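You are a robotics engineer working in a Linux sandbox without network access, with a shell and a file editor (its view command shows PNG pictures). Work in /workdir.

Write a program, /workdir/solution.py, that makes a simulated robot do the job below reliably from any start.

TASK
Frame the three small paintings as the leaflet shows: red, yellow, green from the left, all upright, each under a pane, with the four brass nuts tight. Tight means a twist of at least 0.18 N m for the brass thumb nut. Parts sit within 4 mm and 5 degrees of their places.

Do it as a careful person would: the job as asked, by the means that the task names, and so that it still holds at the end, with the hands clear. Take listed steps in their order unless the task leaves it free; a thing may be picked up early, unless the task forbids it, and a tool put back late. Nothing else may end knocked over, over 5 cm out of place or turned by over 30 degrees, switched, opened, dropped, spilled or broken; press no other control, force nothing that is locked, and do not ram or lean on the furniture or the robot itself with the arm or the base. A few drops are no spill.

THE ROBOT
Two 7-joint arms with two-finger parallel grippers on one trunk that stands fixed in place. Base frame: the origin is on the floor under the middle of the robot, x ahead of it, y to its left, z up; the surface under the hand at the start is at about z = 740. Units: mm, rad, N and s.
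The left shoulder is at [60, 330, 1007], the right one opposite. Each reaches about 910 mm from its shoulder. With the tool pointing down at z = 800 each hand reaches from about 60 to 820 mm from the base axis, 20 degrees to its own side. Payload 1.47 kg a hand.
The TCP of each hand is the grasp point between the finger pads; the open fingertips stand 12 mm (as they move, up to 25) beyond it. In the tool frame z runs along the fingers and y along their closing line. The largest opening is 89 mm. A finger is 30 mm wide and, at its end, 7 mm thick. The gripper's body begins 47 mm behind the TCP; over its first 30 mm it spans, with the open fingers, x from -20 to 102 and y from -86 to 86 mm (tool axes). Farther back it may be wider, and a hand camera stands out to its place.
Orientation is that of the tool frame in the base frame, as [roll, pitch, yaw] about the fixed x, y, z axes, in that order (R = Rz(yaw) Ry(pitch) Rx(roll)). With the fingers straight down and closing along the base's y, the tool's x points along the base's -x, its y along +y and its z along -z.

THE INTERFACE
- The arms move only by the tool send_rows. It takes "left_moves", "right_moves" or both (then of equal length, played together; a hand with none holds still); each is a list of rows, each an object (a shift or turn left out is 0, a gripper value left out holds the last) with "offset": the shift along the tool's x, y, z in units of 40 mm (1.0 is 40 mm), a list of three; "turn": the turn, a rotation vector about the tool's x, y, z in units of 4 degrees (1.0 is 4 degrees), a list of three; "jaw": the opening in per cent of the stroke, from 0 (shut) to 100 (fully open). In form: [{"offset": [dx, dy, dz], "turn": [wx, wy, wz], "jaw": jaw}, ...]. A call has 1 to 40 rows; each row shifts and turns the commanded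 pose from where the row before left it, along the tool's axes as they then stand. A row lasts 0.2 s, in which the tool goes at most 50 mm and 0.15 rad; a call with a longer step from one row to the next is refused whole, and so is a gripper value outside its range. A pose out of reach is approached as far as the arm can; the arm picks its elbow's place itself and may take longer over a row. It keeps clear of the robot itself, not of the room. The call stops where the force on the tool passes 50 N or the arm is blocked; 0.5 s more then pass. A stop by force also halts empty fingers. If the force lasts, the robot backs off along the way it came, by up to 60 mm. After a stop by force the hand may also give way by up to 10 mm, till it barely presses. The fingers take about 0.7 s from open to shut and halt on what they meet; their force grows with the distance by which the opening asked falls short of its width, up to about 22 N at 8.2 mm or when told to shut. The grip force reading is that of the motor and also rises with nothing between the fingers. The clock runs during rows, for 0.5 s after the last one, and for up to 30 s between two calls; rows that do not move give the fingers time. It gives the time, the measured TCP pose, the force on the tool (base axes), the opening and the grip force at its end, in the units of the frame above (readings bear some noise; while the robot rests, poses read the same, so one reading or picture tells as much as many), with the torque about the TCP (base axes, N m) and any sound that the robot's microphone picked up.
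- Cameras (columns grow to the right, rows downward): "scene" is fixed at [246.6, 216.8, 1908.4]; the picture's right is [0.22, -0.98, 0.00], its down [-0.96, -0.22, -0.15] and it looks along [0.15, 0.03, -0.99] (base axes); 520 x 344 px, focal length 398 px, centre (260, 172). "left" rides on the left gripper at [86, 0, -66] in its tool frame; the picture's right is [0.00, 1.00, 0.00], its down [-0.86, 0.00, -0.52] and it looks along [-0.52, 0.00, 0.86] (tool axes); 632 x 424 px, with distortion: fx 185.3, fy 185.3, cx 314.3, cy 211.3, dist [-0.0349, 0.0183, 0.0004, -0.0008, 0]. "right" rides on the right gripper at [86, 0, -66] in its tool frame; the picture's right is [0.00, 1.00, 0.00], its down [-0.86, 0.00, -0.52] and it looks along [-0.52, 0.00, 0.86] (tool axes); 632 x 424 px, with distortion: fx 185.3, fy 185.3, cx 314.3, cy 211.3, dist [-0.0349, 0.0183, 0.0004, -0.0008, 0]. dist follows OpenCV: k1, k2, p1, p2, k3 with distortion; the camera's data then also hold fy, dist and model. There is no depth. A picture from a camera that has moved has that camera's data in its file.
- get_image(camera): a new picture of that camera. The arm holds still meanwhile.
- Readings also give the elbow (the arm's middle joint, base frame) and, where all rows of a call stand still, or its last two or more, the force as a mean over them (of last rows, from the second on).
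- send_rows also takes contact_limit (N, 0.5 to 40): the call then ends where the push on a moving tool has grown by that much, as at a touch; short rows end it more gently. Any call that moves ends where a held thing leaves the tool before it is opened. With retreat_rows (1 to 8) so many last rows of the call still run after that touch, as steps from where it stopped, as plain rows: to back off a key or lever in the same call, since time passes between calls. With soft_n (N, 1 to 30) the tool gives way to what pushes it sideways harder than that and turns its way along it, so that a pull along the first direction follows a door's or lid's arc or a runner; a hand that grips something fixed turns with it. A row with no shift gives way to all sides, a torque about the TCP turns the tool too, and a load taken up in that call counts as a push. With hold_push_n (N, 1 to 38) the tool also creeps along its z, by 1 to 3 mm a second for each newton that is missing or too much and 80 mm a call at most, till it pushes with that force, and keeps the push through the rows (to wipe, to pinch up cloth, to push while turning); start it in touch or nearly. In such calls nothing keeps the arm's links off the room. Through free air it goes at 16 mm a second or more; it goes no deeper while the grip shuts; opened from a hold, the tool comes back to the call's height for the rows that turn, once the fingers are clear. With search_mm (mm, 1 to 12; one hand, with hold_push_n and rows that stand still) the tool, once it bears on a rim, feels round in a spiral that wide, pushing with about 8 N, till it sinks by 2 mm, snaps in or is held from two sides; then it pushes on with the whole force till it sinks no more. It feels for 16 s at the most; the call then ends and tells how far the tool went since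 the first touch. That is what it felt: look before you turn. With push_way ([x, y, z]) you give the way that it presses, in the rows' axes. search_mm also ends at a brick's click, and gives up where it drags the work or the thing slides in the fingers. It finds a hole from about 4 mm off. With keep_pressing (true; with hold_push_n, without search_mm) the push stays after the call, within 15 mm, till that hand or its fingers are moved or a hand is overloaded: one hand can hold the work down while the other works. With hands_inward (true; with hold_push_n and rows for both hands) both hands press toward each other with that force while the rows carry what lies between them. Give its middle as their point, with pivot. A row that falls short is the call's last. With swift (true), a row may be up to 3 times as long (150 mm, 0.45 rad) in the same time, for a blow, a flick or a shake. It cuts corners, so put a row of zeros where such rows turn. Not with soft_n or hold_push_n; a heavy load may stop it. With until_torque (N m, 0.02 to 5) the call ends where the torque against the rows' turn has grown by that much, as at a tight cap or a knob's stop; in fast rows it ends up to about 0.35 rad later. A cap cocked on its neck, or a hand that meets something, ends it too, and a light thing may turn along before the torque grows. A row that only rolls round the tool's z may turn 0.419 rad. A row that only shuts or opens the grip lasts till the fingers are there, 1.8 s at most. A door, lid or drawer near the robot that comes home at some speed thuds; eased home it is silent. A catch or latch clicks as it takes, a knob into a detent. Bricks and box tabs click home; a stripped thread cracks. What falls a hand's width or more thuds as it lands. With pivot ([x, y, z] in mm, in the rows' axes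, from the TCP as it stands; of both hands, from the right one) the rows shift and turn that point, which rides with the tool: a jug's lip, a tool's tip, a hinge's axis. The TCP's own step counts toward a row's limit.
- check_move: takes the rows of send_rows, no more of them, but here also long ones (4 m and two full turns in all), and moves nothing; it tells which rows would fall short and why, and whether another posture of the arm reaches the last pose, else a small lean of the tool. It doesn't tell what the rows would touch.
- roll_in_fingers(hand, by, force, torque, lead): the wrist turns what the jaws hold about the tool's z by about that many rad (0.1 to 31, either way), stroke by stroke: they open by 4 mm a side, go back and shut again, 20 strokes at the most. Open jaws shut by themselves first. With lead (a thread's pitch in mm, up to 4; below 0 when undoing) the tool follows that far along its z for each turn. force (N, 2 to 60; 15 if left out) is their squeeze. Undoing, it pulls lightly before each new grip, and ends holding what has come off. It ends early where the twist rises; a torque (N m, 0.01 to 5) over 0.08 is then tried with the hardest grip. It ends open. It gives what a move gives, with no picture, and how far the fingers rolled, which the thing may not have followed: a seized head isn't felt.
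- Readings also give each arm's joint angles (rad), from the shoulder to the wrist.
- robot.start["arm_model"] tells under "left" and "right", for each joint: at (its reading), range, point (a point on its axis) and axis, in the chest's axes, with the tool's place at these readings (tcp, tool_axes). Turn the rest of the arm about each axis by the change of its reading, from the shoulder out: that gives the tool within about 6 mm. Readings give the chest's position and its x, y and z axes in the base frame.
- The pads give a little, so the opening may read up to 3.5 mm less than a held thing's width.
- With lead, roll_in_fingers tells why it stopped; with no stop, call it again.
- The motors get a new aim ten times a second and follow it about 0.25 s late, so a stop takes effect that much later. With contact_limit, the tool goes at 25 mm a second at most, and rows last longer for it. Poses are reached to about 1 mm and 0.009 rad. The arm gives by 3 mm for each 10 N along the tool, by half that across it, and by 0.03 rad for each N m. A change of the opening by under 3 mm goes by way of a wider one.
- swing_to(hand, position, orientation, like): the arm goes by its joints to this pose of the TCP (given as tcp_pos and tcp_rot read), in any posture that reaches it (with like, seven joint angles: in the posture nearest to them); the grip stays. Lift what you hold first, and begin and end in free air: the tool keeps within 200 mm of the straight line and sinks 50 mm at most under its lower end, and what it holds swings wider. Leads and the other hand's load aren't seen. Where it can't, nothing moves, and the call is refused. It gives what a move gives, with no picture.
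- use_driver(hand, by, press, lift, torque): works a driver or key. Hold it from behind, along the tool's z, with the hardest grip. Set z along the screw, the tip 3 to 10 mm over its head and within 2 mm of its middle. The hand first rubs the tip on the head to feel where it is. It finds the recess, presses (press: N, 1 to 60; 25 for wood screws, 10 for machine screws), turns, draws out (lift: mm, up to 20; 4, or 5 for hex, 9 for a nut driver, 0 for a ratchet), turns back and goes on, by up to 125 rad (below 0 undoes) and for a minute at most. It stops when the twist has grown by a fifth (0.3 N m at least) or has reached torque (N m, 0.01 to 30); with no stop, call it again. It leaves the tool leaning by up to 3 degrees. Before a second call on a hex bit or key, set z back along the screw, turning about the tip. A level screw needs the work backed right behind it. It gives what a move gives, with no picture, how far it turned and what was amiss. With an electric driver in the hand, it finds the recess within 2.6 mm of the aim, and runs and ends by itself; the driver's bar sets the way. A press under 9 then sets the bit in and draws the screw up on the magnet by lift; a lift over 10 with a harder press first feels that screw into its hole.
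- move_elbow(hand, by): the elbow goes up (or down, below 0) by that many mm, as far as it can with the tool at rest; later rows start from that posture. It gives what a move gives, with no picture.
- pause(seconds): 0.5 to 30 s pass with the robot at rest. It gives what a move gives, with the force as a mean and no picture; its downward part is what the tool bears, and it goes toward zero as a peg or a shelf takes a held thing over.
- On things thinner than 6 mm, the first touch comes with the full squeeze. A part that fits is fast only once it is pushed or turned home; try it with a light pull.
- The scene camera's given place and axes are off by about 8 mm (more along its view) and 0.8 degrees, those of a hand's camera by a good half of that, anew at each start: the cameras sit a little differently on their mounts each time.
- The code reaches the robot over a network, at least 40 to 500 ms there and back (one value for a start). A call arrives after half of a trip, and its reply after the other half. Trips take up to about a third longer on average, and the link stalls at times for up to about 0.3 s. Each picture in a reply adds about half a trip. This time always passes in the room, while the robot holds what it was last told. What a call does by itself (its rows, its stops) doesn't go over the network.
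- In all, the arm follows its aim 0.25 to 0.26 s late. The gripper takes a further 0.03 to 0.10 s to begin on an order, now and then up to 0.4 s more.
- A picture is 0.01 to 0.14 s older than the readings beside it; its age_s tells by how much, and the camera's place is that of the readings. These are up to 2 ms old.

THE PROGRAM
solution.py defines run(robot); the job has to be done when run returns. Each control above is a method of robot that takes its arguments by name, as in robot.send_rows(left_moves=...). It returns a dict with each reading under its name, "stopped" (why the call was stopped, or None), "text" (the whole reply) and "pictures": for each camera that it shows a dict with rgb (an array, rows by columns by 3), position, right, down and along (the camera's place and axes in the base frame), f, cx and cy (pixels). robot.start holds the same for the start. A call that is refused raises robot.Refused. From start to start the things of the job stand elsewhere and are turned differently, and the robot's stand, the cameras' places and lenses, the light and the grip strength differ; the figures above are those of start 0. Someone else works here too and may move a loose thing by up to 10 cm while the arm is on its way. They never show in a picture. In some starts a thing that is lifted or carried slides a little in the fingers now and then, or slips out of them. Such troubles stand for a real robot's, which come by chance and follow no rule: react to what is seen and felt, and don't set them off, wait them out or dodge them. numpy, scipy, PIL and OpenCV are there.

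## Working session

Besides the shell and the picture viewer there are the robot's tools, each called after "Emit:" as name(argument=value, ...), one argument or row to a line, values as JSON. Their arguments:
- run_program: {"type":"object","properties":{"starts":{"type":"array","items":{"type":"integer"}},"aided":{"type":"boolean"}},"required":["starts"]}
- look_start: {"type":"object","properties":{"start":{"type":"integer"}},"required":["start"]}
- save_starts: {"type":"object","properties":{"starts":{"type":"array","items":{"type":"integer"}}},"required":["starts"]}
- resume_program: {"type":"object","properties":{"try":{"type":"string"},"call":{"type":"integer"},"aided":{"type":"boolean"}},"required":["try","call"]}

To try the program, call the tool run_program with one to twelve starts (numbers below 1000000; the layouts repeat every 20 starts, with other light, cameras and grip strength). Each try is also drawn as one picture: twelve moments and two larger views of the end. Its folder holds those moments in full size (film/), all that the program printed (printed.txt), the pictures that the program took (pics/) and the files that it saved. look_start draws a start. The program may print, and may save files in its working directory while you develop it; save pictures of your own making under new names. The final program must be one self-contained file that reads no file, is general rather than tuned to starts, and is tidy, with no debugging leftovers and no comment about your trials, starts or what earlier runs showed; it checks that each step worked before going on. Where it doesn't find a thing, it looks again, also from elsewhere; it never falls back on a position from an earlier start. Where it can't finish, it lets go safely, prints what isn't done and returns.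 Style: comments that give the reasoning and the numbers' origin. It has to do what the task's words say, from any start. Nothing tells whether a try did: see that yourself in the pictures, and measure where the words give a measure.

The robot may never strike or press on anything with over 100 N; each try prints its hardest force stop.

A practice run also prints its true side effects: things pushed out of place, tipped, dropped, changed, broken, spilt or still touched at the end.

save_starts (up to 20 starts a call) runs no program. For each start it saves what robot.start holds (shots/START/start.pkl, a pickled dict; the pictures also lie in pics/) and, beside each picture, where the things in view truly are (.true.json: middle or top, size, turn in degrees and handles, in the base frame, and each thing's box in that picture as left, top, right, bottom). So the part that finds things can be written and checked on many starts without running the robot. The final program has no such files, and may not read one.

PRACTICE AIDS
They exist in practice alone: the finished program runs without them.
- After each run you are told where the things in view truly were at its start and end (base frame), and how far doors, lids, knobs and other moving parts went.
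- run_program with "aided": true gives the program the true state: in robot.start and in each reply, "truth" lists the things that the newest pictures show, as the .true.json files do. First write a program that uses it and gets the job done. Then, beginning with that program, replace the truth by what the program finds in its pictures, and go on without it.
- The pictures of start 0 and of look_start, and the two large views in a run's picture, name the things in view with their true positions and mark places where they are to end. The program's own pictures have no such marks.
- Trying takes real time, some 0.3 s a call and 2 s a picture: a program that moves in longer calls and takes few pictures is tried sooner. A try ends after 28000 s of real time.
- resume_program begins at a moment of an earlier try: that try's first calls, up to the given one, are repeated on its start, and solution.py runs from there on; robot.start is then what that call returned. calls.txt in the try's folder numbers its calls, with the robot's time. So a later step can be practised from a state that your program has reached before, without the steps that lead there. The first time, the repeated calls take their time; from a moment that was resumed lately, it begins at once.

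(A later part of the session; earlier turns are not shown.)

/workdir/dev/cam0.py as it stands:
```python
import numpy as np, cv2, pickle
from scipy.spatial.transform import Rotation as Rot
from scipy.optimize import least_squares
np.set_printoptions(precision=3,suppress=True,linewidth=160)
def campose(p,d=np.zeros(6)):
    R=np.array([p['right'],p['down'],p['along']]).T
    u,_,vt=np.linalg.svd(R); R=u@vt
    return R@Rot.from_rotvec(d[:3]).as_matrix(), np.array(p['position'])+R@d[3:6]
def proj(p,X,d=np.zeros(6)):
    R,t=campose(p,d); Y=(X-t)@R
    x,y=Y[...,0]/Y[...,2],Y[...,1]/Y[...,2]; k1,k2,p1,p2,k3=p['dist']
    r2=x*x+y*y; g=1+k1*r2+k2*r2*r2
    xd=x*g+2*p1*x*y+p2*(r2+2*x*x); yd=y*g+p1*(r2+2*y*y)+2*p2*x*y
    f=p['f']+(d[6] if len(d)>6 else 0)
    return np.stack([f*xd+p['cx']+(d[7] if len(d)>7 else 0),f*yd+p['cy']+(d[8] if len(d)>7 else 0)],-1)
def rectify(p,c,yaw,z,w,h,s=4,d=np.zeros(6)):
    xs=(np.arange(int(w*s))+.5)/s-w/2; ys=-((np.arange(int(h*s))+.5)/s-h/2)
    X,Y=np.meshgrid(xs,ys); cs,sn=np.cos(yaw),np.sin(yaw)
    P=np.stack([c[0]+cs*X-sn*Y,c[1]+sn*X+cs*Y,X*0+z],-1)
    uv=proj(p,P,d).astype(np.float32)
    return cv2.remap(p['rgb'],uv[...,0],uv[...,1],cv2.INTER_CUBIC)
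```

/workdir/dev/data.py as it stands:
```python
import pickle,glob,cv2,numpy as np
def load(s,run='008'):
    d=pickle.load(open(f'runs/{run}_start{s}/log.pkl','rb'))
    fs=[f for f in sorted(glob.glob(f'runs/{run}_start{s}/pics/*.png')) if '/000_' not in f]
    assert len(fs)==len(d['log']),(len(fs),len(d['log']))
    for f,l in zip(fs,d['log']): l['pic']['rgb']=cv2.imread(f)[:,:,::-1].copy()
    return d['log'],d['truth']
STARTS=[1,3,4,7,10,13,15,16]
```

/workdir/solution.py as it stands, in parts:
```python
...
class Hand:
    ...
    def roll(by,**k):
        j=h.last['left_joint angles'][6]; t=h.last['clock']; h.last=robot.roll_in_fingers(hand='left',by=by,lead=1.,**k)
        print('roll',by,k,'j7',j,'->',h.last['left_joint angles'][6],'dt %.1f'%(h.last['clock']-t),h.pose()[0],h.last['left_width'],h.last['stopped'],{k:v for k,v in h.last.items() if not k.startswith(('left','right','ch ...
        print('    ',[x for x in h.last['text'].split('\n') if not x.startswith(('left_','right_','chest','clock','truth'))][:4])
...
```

View /workdir/view/t.png

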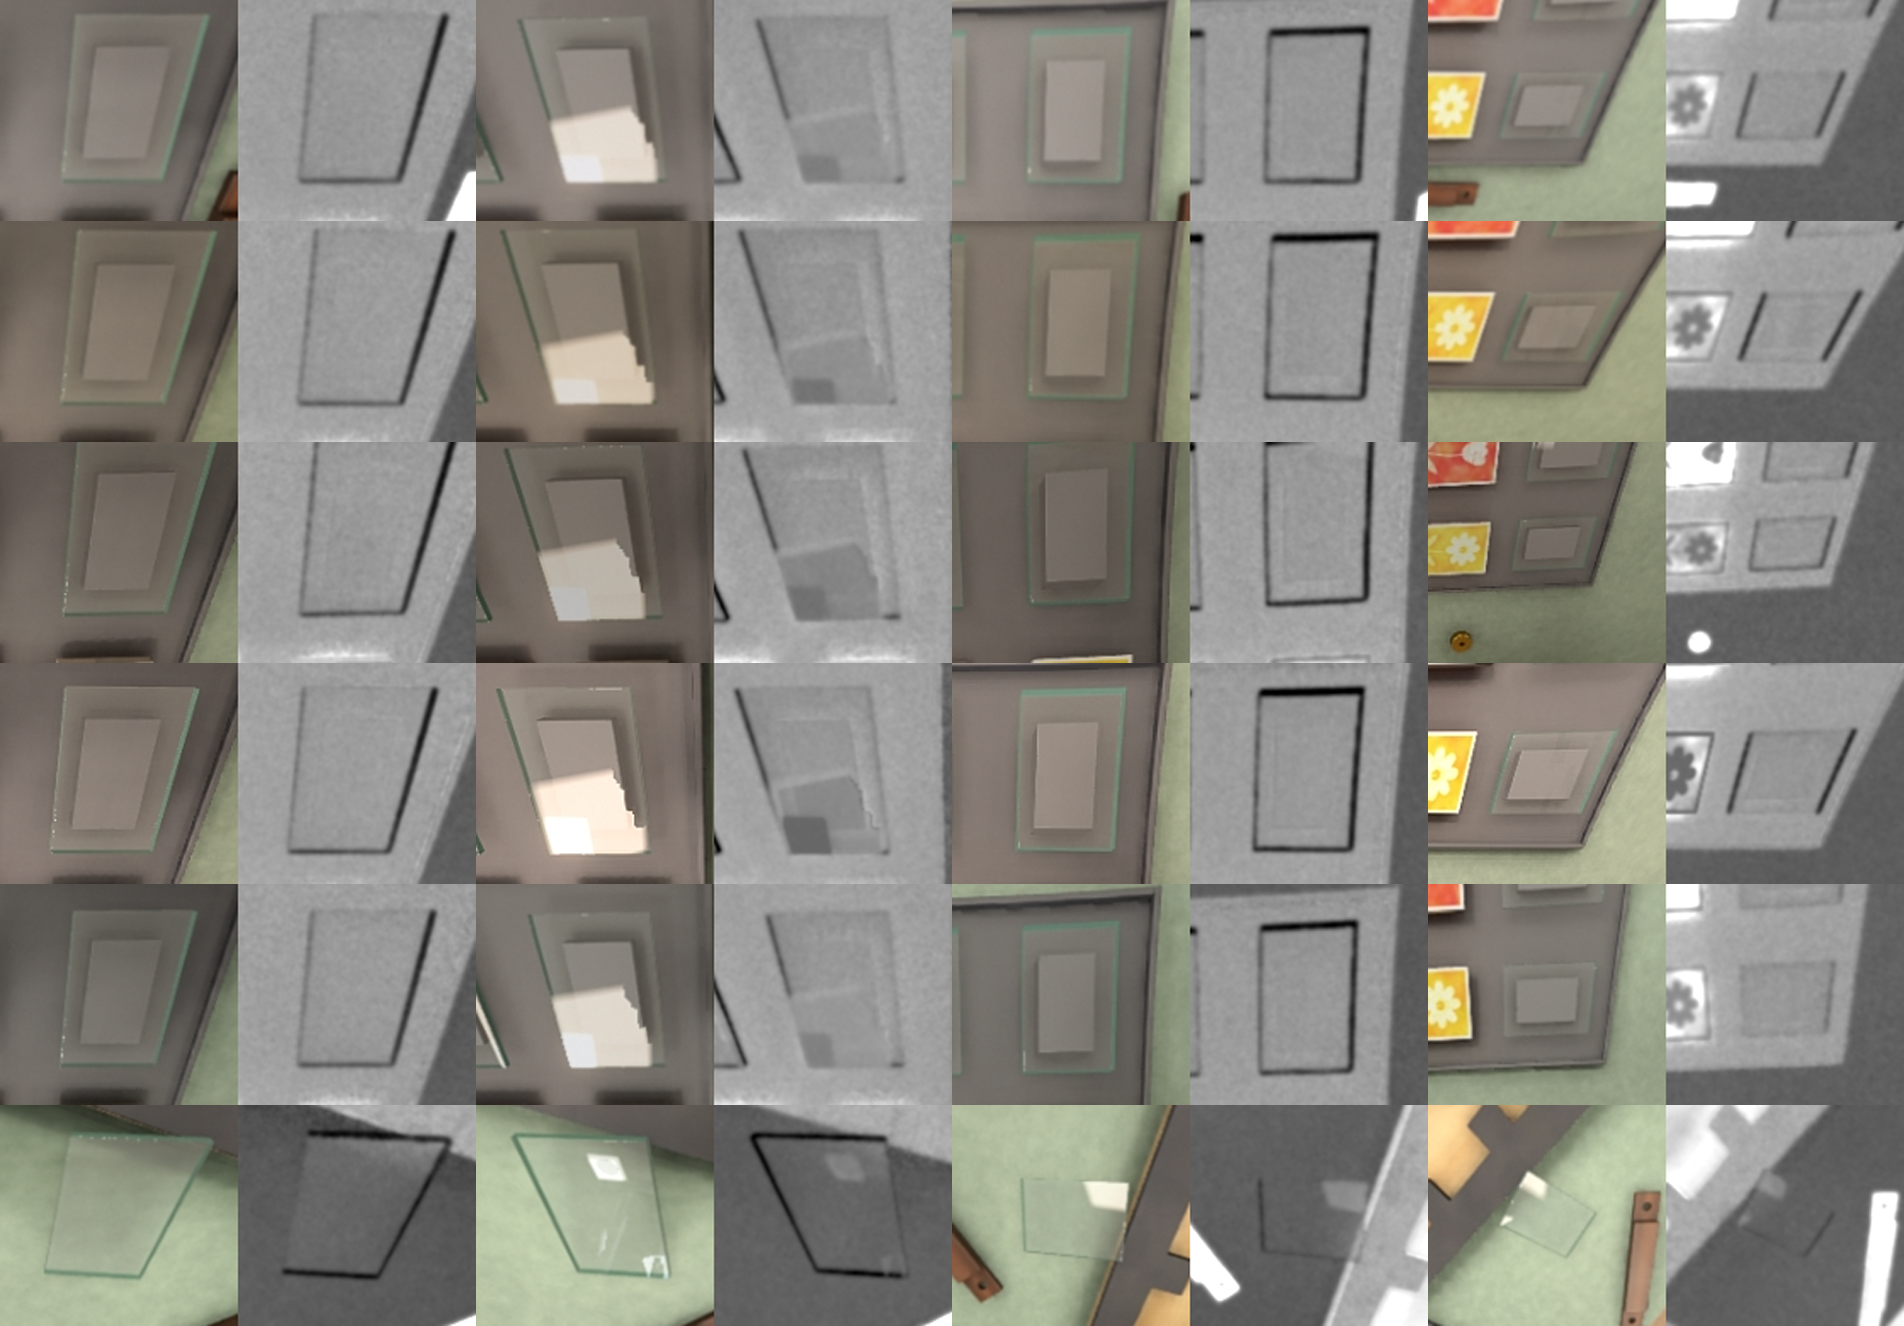

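```bash
cd /workdir; python -c "
import sys; sys.path.insert(0,'dev')
from cam0 import *
S=pickle.load(open('runs/005_start0/shots.pkl','rb'))
for side in('left','right'):
    A=[];O=[]
    for s in S:
        if s['side']!=side: continue
        r=s['read']; R=Rot.from_euler('xyz',r[side+'_tcp_rot']).as_matrix(); C,t=campose(s['pic'])
        N=Rot.from_euler('xyz',[-31.128,0,90.06],degrees=True).as_matrix()
        Rt=C@N.T
        if abs(np.trace(Rt.T@R)-3)>.1: N=(R.T@C); print(N); break
        A.append(np.degrees(Rot.from_matrix(Rt@R.T).as_rotvec())); O.append(t-r[side+'_tcp_pos']-Rt@[86.4,0,-66.4])
    A=np.array(A);O=np.array(O); print(side,A.mean(0),A.std(0),O.mean(0),O.std(0)); print(np.c_[A,O][:10])
print([s['read']['left_tcp_rot'] for s in S[:6]])
"

```

```text
left [ 0.019 -0.019 -0.004] [0.032 0.036 0.044] [-0.634 -1.012  0.063] [0.146 0.158 0.147]
[[ 0.044 -0.02  -0.105 -0.75  -1.152  0.   ]
 [ 0.031  0.033 -0.061 -0.607 -1.165 -0.011]
 [ 0.038 -0.038 -0.007 -0.636 -0.989 -0.082]
 [ 0.017 -0.009  0.037 -0.923 -0.763  0.06 ]
 [ 0.062 -0.068 -0.009 -0.55  -0.991  0.123]
 [ 0.051  0.054  0.018 -0.859 -0.844  0.152]
 [ 0.012 -0.05  -0.049 -0.693 -1.019  0.056]
 [ 0.055 -0.022 -0.053 -0.707 -0.735 -0.079]
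 [-0.044 -0.057  0.002 -0.558 -1.085  0.181]
 [-0.036 -0.052 -0.059 -0.744 -1.142  0.155]]
right [ 0.017 -0.004 -0.006] [0.034 0.04  0.039] [ 0.187  0.38  -0.022] [0.17  0.157 0.177]
[[ 0.029 -0.065 -0.04   0.195  0.389  0.091]
 [-0.055 -0.068 -0.062  0.051  0.627  0.013]
 [-0.007 -0.04   0.051  0.313  0.074  0.037]
 [ 0.046  0.047  0.013  0.247  0.593  0.031]
 [ 0.021 -0.005 -0.011  0.276  0.389  0.341]
 [ 0.019 -0.035 -0.046  0.22   0.364  0.279]
 [-0.018 -0.051 -0.009  0.16   0.399 -0.218]
 [-0.006 -0.01   0.071  0.313  0.765  0.045]
 [-0.005 -0.023 -0.056 -0.172  0.285  0.125]
 [ 0.005  0.048 -0.015  0.233  0.074  0.165]]
[[-3.14, -0.003, -2.619], [-3.14, -0.349, -1.567], [2.791, 0.0, -0.784], [-3.142, 0.002, 0.0], [-2.795, -0.001, 0.785], [-3.142, 0.258, 1.574]]
```

```bash
mkdir -p /workdir/src; cd /workdir; cat > src/a_geo.py <<'EOF'
import itertools

import cv2
import numpy as np
from scipy.spatial.transform import Rotation

TABLE = 740.0                # height of the table; the frame's own height is measured
UP = np.array([0.0, 0.0, 1.0])
DOWN = np.diag([-1.0, 1.0, -1.0, 1.0])     # tool pointing down, camera towards -x


class Trouble(Exception):
    """A step did not work; the text says which."""


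# ---------------------------------------------------------------------------
# Poses: 4 x 4 matrices in mm; angles in degrees
# ---------------------------------------------------------------------------

def pose(place=(0, 0, 0), yaw=0.0, tilt=(0, 0, 0)):
    """Turned by yaw about z, then by the rotation vector tilt, then put at place."""
    result = np.eye(4)
    turn = Rotation.from_rotvec(np.radians(tilt)) * Rotation.from_rotvec(np.radians(yaw) * UP)
    result[:3, :3], result[:3, 3] = turn.as_matrix(), place
    return result


def inverse(matrix):
    return np.linalg.inv(matrix)


def apply(matrix, points):
    return np.asarray(points, float) @ matrix[:3, :3].T + matrix[:3, 3]


def turn_of(matrix):
    return np.degrees(Rotation.from_matrix(matrix[:3, :3]).as_rotvec())


def tilt_of(matrix):
    """The rotation vector that leans the upright onto the pose's z axis."""
    axis = np.cross(UP, matrix[:3, 2])
    size = np.linalg.norm(axis)
    return axis * np.degrees(np.arctan2(size, matrix[2, 2])) / max(size, 1e-9)


def yaw_of(matrix):
    level = pose(tilt=-tilt_of(matrix)) @ matrix
    return np.degrees(np.arctan2(level[1, 0], level[0, 0]))


def lean_of(matrix):
    return np.linalg.norm(tilt_of(matrix))


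def apart(a, b):
    """Level distance between two poses."""
    return np.linalg.norm(a[:2, 3] - b[:2, 3])


def unit(vectors):
    return vectors / np.maximum(np.linalg.norm(vectors, axis=-1, keepdims=True), 1e-9)


def ramp(value, zero, one):
    return np.clip((value - zero) / (one - zero), 0, 1)


def box(length, width, bottom, top, x=0.0, y=0.0):
    return np.array([[x - length / 2, y - width / 2, bottom], [x + length / 2, y + width / 2, top]])


def rays_hit(eye, points, boxes, reach):
    """Which rays from eye through points meet a box within reach times the point's distance."""
    way = points - eye
    way = np.where(abs(way) < 1e-9, 1e-9, way)
    hit = np.zeros(len(points), bool)
    for low, high in boxes:
        a, b = (low - eye) / way, (high - eye) / way
        enter, leave = np.minimum(a, b).max(1), np.maximum(a, b).min(1)
        hit |= (enter < leave) & (enter < reach) & (leave > 0)
    return hit
EOF
cat > src/b_shapes.py <<'EOF'
# ---------------------------------------------------------------------------
# The parts. Each has its origin in the middle of its underside. Sizes were
# measured with the hand cameras; every fit of the kit has 1 mm of play.
# ---------------------------------------------------------------------------

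PITCH = 82.0                 # between pockets, and between the mount's windows
STUDS = [(x, y) for x in (-133.0, 133.0) for y in (-60.0, 60.0)]
POCKET_FLOOR, FRAME_TOP, MOUNT_TOP, RAIL_TOP, STUD_TOP = 14.0, 24.0, 28.0, 42.0, 50.0

# How an edge of each material shows: weights on log (R, G, B), and by how much that sum is
# at least higher on the material than on what may lie behind it. A pane is clear; only its
# side faces show, as teal lines.
CONTRAST = {'dark': ((0, -1, 0), 0.20), 'ivory': ((0, 0, 1), 0.12), 'print': ((0, 0, -1), 0.30),
            'wood': ((1, -1, 0), 0.10), 'brass': ((0, 1, -1), 0.25), 'bore': ((0, 1, 0), 0.25),
            'teal': ((-1, 1, 0), 0.015)}


class Edges:
    """Points on edges of one material, with the edge's direction and its two faces' normals."""

    def __init__(self, material, samples, solids=()):
        self.material, self.solids = material, solids
        self.point, self.along, self.face, self.other = (np.array(a, float) for a in zip(*samples))


def rectangle(length, width, z, x=0.0, face=1, hollow=False, step=5.0):
    """Samples round the rim of a top (face 1) or underside (-1), short of the corners."""
    for axis, sign in itertools.product((0, 1), (-1, 1)):
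        normal, along = np.eye(3)[axis] * sign, np.eye(3)[1 - axis]
        half, span = (length, width)[axis] / 2, (length, width)[1 - axis] / 2 - 2.5
        for t in np.linspace(-span, span, max(5, int(2 * span / step))):
            yield normal * half + along * t + (x, 0, z), along, face * UP, -normal if hollow else normal


def circle(radius, z, x=0.0, y=0.0, face=1, hollow=False, count=16):
    for angle in np.arange(count) * 2 * np.pi / count:
        normal = np.array([np.cos(angle), np.sin(angle), 0])
        yield normal * radius + (x, y, z), np.cross(UP, normal), face * UP, -normal if hollow else normal


def cylinder_side(radius, heights, x=0.0, y=0.0, count=24):
    """Lines up a cylinder's side; in each view two of them are its outline."""
    half = pose(yaw=180 / count)[:3, :3]
    for z in heights:
        for point, _, _, normal in circle(radius, z, x, y, count=count):
            yield point, UP, half @ normal, half.T @ normal


def block(solid):
    """Samples on the twelve edges of a box that is centred on the z axis."""
    (_, _, bottom), (x, y, top) = solid
    yield from rectangle(2 * x, 2 * y, top)
    yield from rectangle(2 * x, 2 * y, bottom, face=-1)
    for i, j, z in itertools.product((-1, 1), (-1, 1), np.linspace(bottom + 2, top - 2, 2)):
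        yield (i * x, j * y, z), UP, (i, 0, 0), (0, j, 0)


def stud_edges(bottom):
    """The studs as far as they stand out above the given height."""
    heights = np.arange(bottom + 2, STUD_TOP - 1, 1.5)
    return Edges('brass', [s for x, y in STUDS for s in itertools.chain(
        circle(3, STUD_TOP, x, y), cylinder_side(3, heights, x, y))])


class Shape:
    """What is known of a kind of part.

    edges   what a pose is fitted to
    colour, stencil   the map and the pattern (+1 on the part, -1 off it) that it is searched with
    turns   the yaws that leave it the same
    holds   ways to grip it: (x, y, yaw of the tool, width)
    depth   how far below its top the fingertips go
    """

    def __init__(self, name, size, edges, colour, stencil, turns=(0, 180), holds=(), depth=0.0):
        self.name, self.size, self.edges = name, np.array(size, float), edges
        self.colour, self.stencil = colour, stencil
        self.turns, self.holds, self.depth = turns, holds, depth
        self.solid = box(size[0], size[1], 0, size[2])


def within(x, y, length, width):
    return (abs(x) <= length / 2) & (abs(y) <= width / 2)


def in_windows(x, y, length, width):
    return sum(within(x - k * PITCH, y, length, width) for k in (-1, 0, 1)) > 0


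def patch(length, width, margin=8):
    return lambda x, y: (1.0 * within(x, y, length - 4, width - 4)
                         - (within(x, y, length + 2 * margin, width + 2 * margin)
                            & ~within(x, y, length + 4, width + 4)))


def frame_shape():
    # Pockets 54 x 78, joined by a channel 28 wide that breaks their long sides.
    pockets = [s for k in (-1, 0, 1) for s in rectangle(54, 78, FRAME_TOP, k * PITCH, hollow=True)
               if abs(s[0][1]) > 16]
    edges = [Edges('dark', [*rectangle(290, 144, FRAME_TOP), *pockets])]
    return Shape('frame back', (290, 144, FRAME_TOP), edges, 'dark',
                 lambda x, y: (1.0 * (within(x, y, 286, 140) & ~in_windows(x, y, 58, 82) & (abs(y) > 16))
                               - in_windows(x, y, 48, 72)),
                 holds=[(k * PITCH, y, 0, 33) for k in (-1, 0, 1) for y in (-55.5, 55.5)], depth=7)


def mount_shape():
    windows = [s for k in (-1, 0, 1) for s in rectangle(46, 70, 4, k * PITCH, hollow=True)]
    # The stencil leaves out the border, so that it also fits once the rails cover that.
    return Shape('window mount', (290, 144, 4), [Edges('ivory', [*rectangle(290, 144, 4), *windows])], 'ivory',
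                 lambda x, y: 1.0 * (within(x, y, 238, 92) & ~in_windows(x, y, 50, 74)) - in_windows(x, y, 42, 66),
                 holds=[(x, y, 90, 36) for y in (0, -15, 15) for x in (-41, 41)], depth=4.2)


# A pad begins 2.3 mm above the fingertip, so a plate must be gripped deeper than that.
PLATE_HOLDS = [(0, y, 90, 52) for y in (0, -10, 10, -20, 20)]


def painting_shape(colour):
    # The print inside the white border shows from every side and on every ground.
    edges = Edges('print', rectangle(47, 71, 6, step=3))
    return Shape(colour + ' painting', (52, 76, 6), [edges], colour, patch(47, 71), (0,), PLATE_HOLDS, 4.2)


def pane_shape():
    return Shape('pane', (52, 76, 4), [Edges('teal', rectangle(52, 76, 2, step=3))], 'teal',
                 lambda x, y: (1.0 * (within(x, y, 54, 78) & ~within(x, y, 49, 73))
                               - (within(x, y, 42, 66) | within(x, y, 70, 94) & ~within(x, y, 62, 86))),
                 holds=PLATE_HOLDS, depth=3.5)


def rail_shape(name, length, hole, tongue, holds):
    """Rails meet in half laps: tongues 24 long and 7 thick, below (0) or on top (7)."""
    slab, body = box(length, 24, tongue, tongue + 7), box(length - 48, 24, 7 - tongue, 14 - tongue)
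    outline = [s for solid in (slab, body) for s in block(solid)
               if s[0][2] != 7 or abs(s[0][0]) > length / 2 - 23]
    holes = [s for x in (-hole, hole) for s in circle(4, tongue + 7, x, hollow=True)]
    return Shape(name, (length, 24, 14), [Edges('wood', outline, (slab, body)), Edges('bore', holes)], 'wood',
                 patch(length, 26), holds=[(x, 0, 0, 24) for x in holds], depth=10.5)


def nut_shape():
    outline = [*circle(12.7, 14, count=24), *circle(12.7, 0, face=-1, count=24), *cylinder_side(12.7, (3, 7, 11))]
    edges = [Edges('brass', outline), Edges('bore', circle(3.3, 14, hollow=True))]
    return Shape('nut', (26, 26, 14), edges, 'brass',
                 lambda x, y: 1.0 * (np.hypot(x, y) < 12) - (abs(np.hypot(x, y) - 21) < 3),
                 range(0, 360, 30), [(0, 0, yaw, 26) for yaw in range(0, 180, 30)], 10.5)


FRAME, MOUNT, PANE, NUT = frame_shape(), mount_shape(), pane_shape(), nut_shape()
PAINTINGS = [painting_shape(colour) for colour in ('red', 'yellow', 'green')]
SHORT_RAIL = rail_shape('short rail', 144, 60, 0, (0, -15, 15, -28, 28))
LONG_RAIL = rail_shape('long rail', 290, 133, 7, (-50, 50, -70, 70, -90, 90, 0))
EOF
cat > src/c_vision.py <<'EOF'
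# ---------------------------------------------------------------------------
# Pictures
# ---------------------------------------------------------------------------

def fingertip(width):
    """How far the fingertips stand beyond the TCP: they swing on links 55 mm long."""
    return np.sqrt(55.0 ** 2 - (width / 2 - 8.9) ** 2) - 29.9


class Camera:
    """A hand camera, with what has been learnt about how it really sits."""

    def __init__(self):
        self.correction = np.eye(4)      # in the camera's own axes
        self.offsets = []                # its given place less the one that follows from the tool's reading
        self.mount = None                # its given pose in the tool's axes

    def offset(self):
        return np.median(self.offsets, 0)


class View:
    """One picture of a hand camera."""

    def __init__(self, picture, camera, tool, width):
        self.camera, self.lens, self.width = camera, picture, width
        self.given = np.eye(4)
        axes = np.array([picture[k] for k in ('right', 'down', 'along')]).T
        self.given[:3, :3], self.given[:3, 3] = Rotation.from_matrix(axes).as_matrix(), picture['position']
        self.tool = tool
        camera.offsets.append(self.given[:3, 3] - apply(tool, (86.4, 0, -66.4)))
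        # Blurred edges lie where they should if the grey values are raised to 1.5.
        self.image = (np.asarray(picture['rgb'], np.float32)[..., :3] / 255) ** 1.5
        self.free = self.not_gripper()

    def eye(self):
        """The camera's pose, in the frame of this hand's own readings."""
        return pose(-self.camera.offset()) @ self.given @ self.camera.correction

    def project(self, points):
        local = apply(inverse(self.eye()), points)
        depth = np.maximum(local[..., 2], 1.0)
        x, y = (np.clip(local[..., i] / depth, -2.5, 2.5) for i in (0, 1))
        k1, k2, p1, p2, k3 = self.lens['dist']
        r2 = x * x + y * y
        radial = 1 + r2 * (k1 + r2 * (k2 + r2 * k3))
        u = x * radial + 2 * p1 * x * y + p2 * (r2 + 2 * x * x)
        v = y * radial + 2 * p2 * x * y + p1 * (r2 + 2 * y * y)
        return np.stack([self.lens['f'] * u + self.lens['cx'] - CENTRE,
                         self.lens['fy'] * v + self.lens['cy'] - CENTRE], -1)

    def not_gripper(self):
        """Mask of the pixels that neither the fingers nor the gripper's body cover."""
        free = np.ones(self.image.shape[:2], np.uint8)
        half, tip = self.width / 2, fingertip(self.width)
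        solids = [[(x, side * (half + y), z) for x in (-17, 17)
                   for y, z in ((0, tip), (9, tip), (0, tip - 48), (24, tip - 36), (50, tip - 70))]
                  for side in (-1, 1)]
        solids.append([(x, y, -43) for x in (-20, 42) for y in (-75, 75)])
        for solid in solids:
            corners = self.project(apply(self.tool, solid))
            cv2.fillConvexPoly(free, cv2.convexHull(corners.round().astype(np.int32)), 0)
        free = cv2.erode(free, np.ones((7, 7), np.uint8), borderType=cv2.BORDER_CONSTANT, borderValue=0)
        return free.astype(np.float32)

    def sees(self, points):
        ahead = apply(inverse(self.eye()), points)[..., 2] > 20
        return ahead & (sample(self.free, self.project(points), cv2.INTER_NEAREST) > 0)


CENTRE = 0.3


def sample(image, pixels, how=cv2.INTER_LINEAR):
    grid = pixels.astype(np.float32).reshape(len(pixels), -1, 2)
    return cv2.remap(image, grid, None, how).reshape(pixels.shape[:-1] + image.shape[2:])


def log_colour(values):
    """Log of the grey values; the small constant quiets the grain in the dark."""
    return np.log(np.maximum(values, 0) + 0.01) / 1.5


def trace(view, edges, where, radius, screens=()):
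    """Look for edges up to radius mm beside where they should be, if the part's pose is `where`.

    Gives, for the points in view: the points, the picture's normals there, the pixels found, and
    which were found at all. screens are (pose, box) of things that may stand in the way.
    """
    eye = view.eye()[:3, 3]
    local_eye = apply(inverse(where), eye)
    sight = unit(local_eye - edges.point)
    facing, other = (sight * edges.face).sum(1), (sight * edges.other).sum(1)
    outward = edges.other
    if edges.material == 'teal':
        keep = abs(other) > 0.12                     # a side face seen edge on has no width
    elif edges.material == 'print':
        keep = facing > 0.2
    else:
        keep = (facing > 0.02) != (other > 0.02)     # only outlines: creases show too weakly
        outward = edges.face + edges.other
        keep &= ~rays_hit(local_eye, edges.point + 0.5 * outward, edges.solids, np.inf)
    points = apply(where, edges.point)
    keep &= view.sees(points)
    for screen, solid in screens:
        back = inverse(screen)
        keep &= ~rays_hit(apply(back, eye), apply(back, points), [solid + [[-2], [2]]], 1)
    if not keep.any():
        return np.zeros((0, 3)), np.zeros((0, 2)), np.zeros((0, 2)), np.zeros(0, bool)
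    points, turn = points[keep], where[:3, :3].T
    pixels = view.project(points)
    along = unit(view.project(points + 0.1 * edges.along[keep] @ turn) - pixels)
    normal = along[:, ::-1] * (1, -1)
    outward = view.project(points + 0.1 * outward[keep] @ turn) - pixels
    normal *= np.where((normal * outward).sum(1) < 0, -1, 1)[:, None]

    # Colour profiles across the edge in half pixels, each the mean of three.
    limit = np.clip(radius * view.lens['f'] / np.linalg.norm(points - eye, axis=1), 1.5, 16)
    steps = np.arange(-np.ceil(limit.max()) - 4, np.ceil(limit.max()) + 4.1, 0.5)
    line = pixels[:, None] + normal[:, None] * steps[:, None]
    colour = sum(sample(view.image, line + k * along[:, None], cv2.INTER_CUBIC) for k in (-1, 0, 1)) / 3
    weights, least = CONTRAST[edges.material]
    value = log_colour(colour) @ weights

    def beside(values, by):
        return np.roll(values, -by, 1)

    if edges.material == 'teal':
        value = (beside(value, -2) + beside(value, -1) + value + beside(value, 1) + beside(value, 2)) / 5
        strength = value - (beside(value, -7) + beside(value, 7)) / 2
        contrast = value - np.maximum(beside(value, -7), beside(value, 7))
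    else:
        strength = np.linalg.norm(beside(colour, 1) - beside(colour, -1), axis=2)
        contrast = beside(value, -3) - beside(value, 3)
    before, after = beside(strength, -1), beside(strength, 1)
    peak = (strength >= before) & (strength > after) & (contrast > least) & (abs(steps) <= limit[:, None])
    score = peak * np.sqrt(abs(strength)) * ramp(contrast, 0, 3 * least) / (1 + (steps / limit[:, None]) ** 2)
    best = (np.arange(len(points)), score.argmax(1))
    bend = before[best] - 2 * strength[best] + after[best]
    found = steps[best[1]] + 0.25 * (before[best] - after[best]) / np.minimum(bend, -1e-9)
    return points, normal, pixels + normal * found[:, None], score[best] > 0


def misfit(view, points, normal, found):
    """How many pixels the points lie beside their edges, and how that changes as they move."""
    pixels = view.project(points)
    slope = np.stack([((view.project(points + 0.01 * axis) - pixels) * normal).sum(1) * 100 for axis in np.eye(3)], 1)
    return ((pixels - found) * normal).sum(1), slope


def leverage(slope, points, about):
    """The change of the misfit with a shift (mm) and turn (degrees) of the points in the axes of `about`."""
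    moment = np.cross(points - about[:3, 3], slope)
    return np.hstack([slope @ about[:3, :3], np.radians(moment @ about[:3, :3])])


def nudged(where, step):
    return where @ pose(step[:3], tilt=step[3:])


# How far a pose is believed beforehand: shifts in mm and turns in degrees, in the part's axes.
LOOSE = (10, 10, 6, 15, 15, 10)
LEVEL = (10, 10, 6, 0.01, 0.01, 10)
SLIDING = (10, 10, 0.01, 0.01, 0.01, 10)


class Fit:
    """A pose that is being fitted to edges. support: the share of the edge points in view that agree."""

    def __init__(self, edges, where, belief, screens=()):
        self.edges, self.start, self.belief, self.screens = edges, where, np.array(belief, float), screens
        self.pose, self.support, self.count, self.spread = where, 0.0, 0, np.array(belief, float)


def refine(fits, views, radii=(6, 4, 2.5, 1.5, 1.0), camera=None):
    """Move the fits onto the edges in the views, searching ever closer.

    With a camera given, how it sits on the hand is fitted along with them.
    """
    size = 6 * len(fits) + 6
    for radius in radii:
        traces, totals = [], np.zeros(len(fits))
        for (k, fit), view in itertools.product(enumerate(fits), views):
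            parts = [trace(view, edges, fit.pose, radius, fit.screens) for edges in fit.edges]
            points, normal, found, good = (np.concatenate(column) for column in zip(*parts))
            totals[k] += len(points)
            if good.any():
                traces.append((k, view, apply(inverse(fit.pose), points[good]), normal[good], found[good]))
        for _ in range(3):
            matrix, vector, agreeing = np.zeros((size, size)), np.zeros(size), np.zeros(len(fits))
            for k, view, local, normal, found in traces:
                points = apply(fits[k].pose, local)
                error, slope = misfit(view, points, normal, found)
                rows = np.zeros((len(points), size))
                rows[:, 6 * k:6 * k + 6] = leverage(slope, points, fits[k].pose)
                if camera:
                    rows[:, -6:] = -leverage(slope, points, view.eye())
                # Each point counts as good to half a pixel; stray ones hardly count.
                weight = 4 / (1 + (error / (0.35 * radius)) ** 2)
                matrix += rows.T @ (rows * weight[:, None])
                vector -= rows.T @ (error * weight)
                agreeing[k] += (abs(error) < 0.7).sum()
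            # The mount of a camera is off by some 5 mm and half a degree.
            drift = [inverse(fit.start) @ fit.pose for fit in fits] + [camera.correction if camera else np.eye(4)]
            belief = np.concatenate([fit.belief for fit in fits] + [(5, 5, 5, 0.5, 0.5, 0.5)])
            matrix += np.diag(belief ** -2.0)
            vector -= np.concatenate([np.r_[d[:3, 3], turn_of(d)] for d in drift]) / belief ** 2
            step = np.linalg.solve(matrix, vector)
            for k, fit in enumerate(fits):
                fit.pose = nudged(fit.pose, step[6 * k:6 * k + 6])
            if camera:
                camera.correction = nudged(camera.correction, step[-6:])
    spread = np.sqrt(np.diag(np.linalg.inv(matrix)))
    for k, fit in enumerate(fits):
        fit.count, fit.support, fit.spread = agreeing[k], agreeing[k] / max(totals[k], 1), spread[6 * k:6 * k + 6]
    return fits[0]
EOF
cat > dev/build.py <<'EOF'
import glob
def source(): return '\n\n'.join(open(f).read() for f in sorted(glob.glob('/workdir/src/*.py')))
if __name__=='__main__': open('/workdir/solution.py','w').write(source())
EOF
cat > dev/vt.py <<'EOF'
import sys,time; sys.path.insert(0,'dev')
from data import *; import build
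exec(compile(build.source(),'sol','exec'))
np.set_printoptions(precision=2,suppress=True,linewidth=200)
SH={'frame back':FRAME,'window mount':MOUNT,'acrylic pane':PANE,'brass thumb nut':NUT,'short frame rail':SHORT_RAIL,'long frame rail':LONG_RAIL,**{p.name:p for p in PAINTINGS}}
def toolpose(read,side):
    T=np.eye(4); T[:3,:3]=Rotation.from_euler('xyz',read[side+'_tcp_rot']).as_matrix(); T[:3,3]=read[side+'_tcp_pos']; return T
def views_of(s,run='008'):
    L,T=load(s,run); cams={'left':Camera(),'right':Camera()}
    for l in L: l['view']=View(l['pic'],cams[l['side']],toolpose(l['read'],l['side']),l['read'][l['side']+'_width'])
    return L,T,cams
def tpose(t):
    return pose((*t['centre'][:2],t['centre'][2]-t['size'][2]/2),t['yaw'])
def draw(view,fits,zoom=3,radius=1.5,crop=None):
    im=cv2.resize(view.lens['rgb'],None,fx=zoom,fy=zoom,interpolation=cv2.INTER_CUBIC); allp=[]
    for f in fits:
        for e in f.edges:
            P,n,q,ok=trace(view,e,f.pose,radius,f.screens)
            if not len(P): continue
            px=view.project(P); allp.append(px)
            for a,b,g,nn in zip(px,q,ok,n):
                c=(0,0,255) if not g else (0,255,0) if abs((a-b)@nn)<.7 else (255,0,255)
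                cv2.circle(im,tuple((((a+.5)*zoom-.5)*16).astype(int).tolist()),20,c,-1,cv2.LINE_AA,4)
    if crop:
        c=(np.vstack(allp).mean(0)*zoom).astype(int) if allp else np.array([316,212])*zoom
        x=int(np.clip(c[0]-crop[0]//2,0,im.shape[1]-crop[0])); y=int(np.clip(c[1]-crop[1]//2,0,im.shape[0]-crop[1])); im=im[y:y+crop[1],x:x+crop[0]]
    return im
def sheet(ims,n,name='t'):
    ims=list(ims)
    while len(ims)%n: ims.append(ims[0]*0)
    cv2.imwrite(f'view/{name}.png',np.vstack([np.hstack(ims[i:i+n]) for i in range(0,len(ims),n)])[:,:,::-1])
def desc(f): return '%s yaw %.2f tilt %s sup %.2f n %d'%(f.pose[:3,3],yaw_of(f.pose),tilt_of(f.pose)[:2],f.support,f.count)
def calib(L,T,cams,show=False):
    for side,names in(('left',('frame back','window mount')),('right',[p.name for p in PAINTINGS])):
        V=[l['view'] for l in L if l['side']==side and l['name'] in('cal','survey')]
        ts=[t for t in T if t['name'] in names]
        F=[Fit(SH[t['name']].edges,tpose(t),LEVEL) for t in ts]; t0=time.time()
        refine(F,V,(8,6,4,2.5,1.5,1,1),cams[side])
        if show:
            print(side,cams[side].correction[:3,3],turn_of(cams[side].correction),'%.1fs'%(time.time()-t0))
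            for f,t in zip(F,ts): print('    ',t['name'][:6],f.pose[:3,3]-tpose(t)[:3,3],'%.2f'%((yaw_of(f.pose)-t['yaw']+180)%360-180),'%.2f'%f.support,f.count)
EOF
cat > dev/t2.py <<'EOF'
exec(open('dev/vt.py').read())
for s in STARTS:
    L,T,cams=views_of(s); print(s); calib(L,T,cams,True)
EOF
python dev/t2.py
```

```text
1
left [ 3.89 -4.08 -5.26] [-0.28 -0.39 -0.16] 1.1s
     frame  [-0.54  0.08 -0.01] -0.34 0.76 612.0
     window [-0.62  0.39  0.5 ] 0.04 1.00 613.0
right [-4.22  1.51  0.03] [-0.23  0.36  0.32] 1.6s
     red pa [-0.29  0.35  0.21] 0.10 0.92 399.0
     yellow [-0.    0.75  0.78] 0.27 0.72 310.0
     green  [-0.55 -0.11  0.36] 0.14 0.85 307.0
3
left [ 4.92  0.95 -1.85] [-0.07  0.4  -0.01] 1.1s
     frame  [-0.1   0.35 -0.04] -0.14 0.87 802.0
     window [-0.31 -0.03  0.25] 0.39 1.00 532.0
right [-0.89  0.3   8.22] [ 0.03  0.19 -0.2 ] 1.6s
     red pa [ 0.05  0.4  -0.67] 0.08 0.96 375.0
     yellow [ 0.2   0.89 -0.22] 0.21 0.80 322.0
     green  [-0.18 -0.34 -0.21] 0.22 0.89 320.0
4
left [ 3.8  -0.01  2.55] [-0.11  0.1   0.23] 1.0s
     frame  [0.42 0.24 0.06] 0.16 0.85 760.0
     window [ 0.22 -0.17 -0.17] -0.54 1.00 592.0
right [-0.24  3.64  9.26] [-0.1   0.07 -0.19] 1.6s
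     red pa [-0.05  0.07 -0.22] -0.01 0.93 401.0
     yellow [-0.09  1.07  0.31] -0.02 0.78 318.0
     green  [ 0.02 -0.58 -0.29] -0.09 0.86 311.0
7
left [0.17 0.57 1.48] [-0.49  0.53  0.08] 1.0s
     frame  [0.07 0.07 0.19] -0.09 0.69 519.0
     window [-0.01 -0.22  0.12] -0.23 1.00 480.0
right [-1.04  0.03  9.71] [-0.56 -0.02  1.2 ] 1.8s
     red pa [ 1.11 -0.8  -1.9 ] -0.13 0.87 375.0
     yellow [ 1.    0.62 -1.21] -0.04 0.76 320.0
     green  [ 1.15 -1.86 -2.12] -0.06 0.78 329.0
10
left [ 3.99 -2.37 -3.92] [0.41 0.08 0.05] 1.1s
     frame  [ 0.11 -0.21 -0.35] -0.08 0.63 561.0
     window [-0.05 -0.62 -1.12] 0.28 0.90 507.0
right [-7.59 -6.3   4.69] [-0.37  0.38  0.26] 1.6s
     red pa [ 0.22  0.84 -1.64] 0.10 0.92 367.0
     yellow [ 0.4   1.7  -1.28] 0.06 0.77 320.0
     green  [-0.   -0.33 -1.28] 0.12 0.88 354.0
13
left [1.91 0.64 1.56] [-0.07 -0.5   0.1 ] 1.0s
     frame  [0.32 0.34 0.09] -0.52 0.82 666.0
     window [ 0.71 -0.29  0.08] -0.09 1.00 625.0
right [ 1.89 -4.62  5.6 ] [-0.26  0.4   0.3 ] 1.6s
     red pa [0.12 0.2  0.19] -0.08 0.93 356.0
     yellow [0.15 1.46 0.6 ] 0.02 0.86 371.0
     green  [ 0.12 -1.    0.09] 0.04 0.92 332.0
15
left [1.57 4.24 2.69] [-0.06 -0.19  0.32] 1.1s
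     frame  [ 0.26 -0.07 -0.12] -0.44 0.74 612.0
     window [ 0.27 -0.38  0.27] 0.38 1.00 594.0
right [-1.89 -2.31  1.94] [-0.1  -0.12  0.15] 1.4s
     red pa [ 0.07  0.12 -0.28] -0.11 0.94 340.0
     yellow [ 0.04  0.88 -0.19] 0.04 0.82 320.0
     green  [ 0.08 -0.73 -0.14] 0.07 0.97 348.0
16
left [ 4.79  1.09 -7.26] [-0.08 -0.39 -0.2 ] 1.3s
     frame  [ 0.19 -0.24  0.12] -0.30 0.87 819.0
     window [-0.54  0.38  0.13] -0.37 0.99 602.0
right [-0.64 -0.03 -5.36] [ 0.08 -0.22  0.42] 1.8s
     red pa [-0.56 -0.14 -0.22] -0.13 0.90 358.0
     yellow [ 0.32  0.12 -0.82] -0.02 0.84 362.0
     green  [-0.42 -0.87  0.1 ] -0.11 0.91 326.0
```

```bash
cd /workdir && ls && ls src dev runs
```

```text
dev
pics
runs
shots
solution.py
src
start0
view
dev:
armlib.py
build.py
cal0.pkl
cam0.py
col.py
collect.py
data.py
exp10.py
exp9.py
geo1.py
geo2.py
geo3.py
geo4.py
lay.py
t1.py
t2.py
tile.py
vt.py

runs:
002_start1
003_start0
004_start0
005_start0
006_start0
007_start0
008_start1
008_start10
008_start13
008_start15
008_start16
008_start3
008_start4
008_start7
009_start1
009_start10
009_start19
010_start0
010_start9
011_start0

src:
a_geo.py
b_shapes.py
c_vision.py
```

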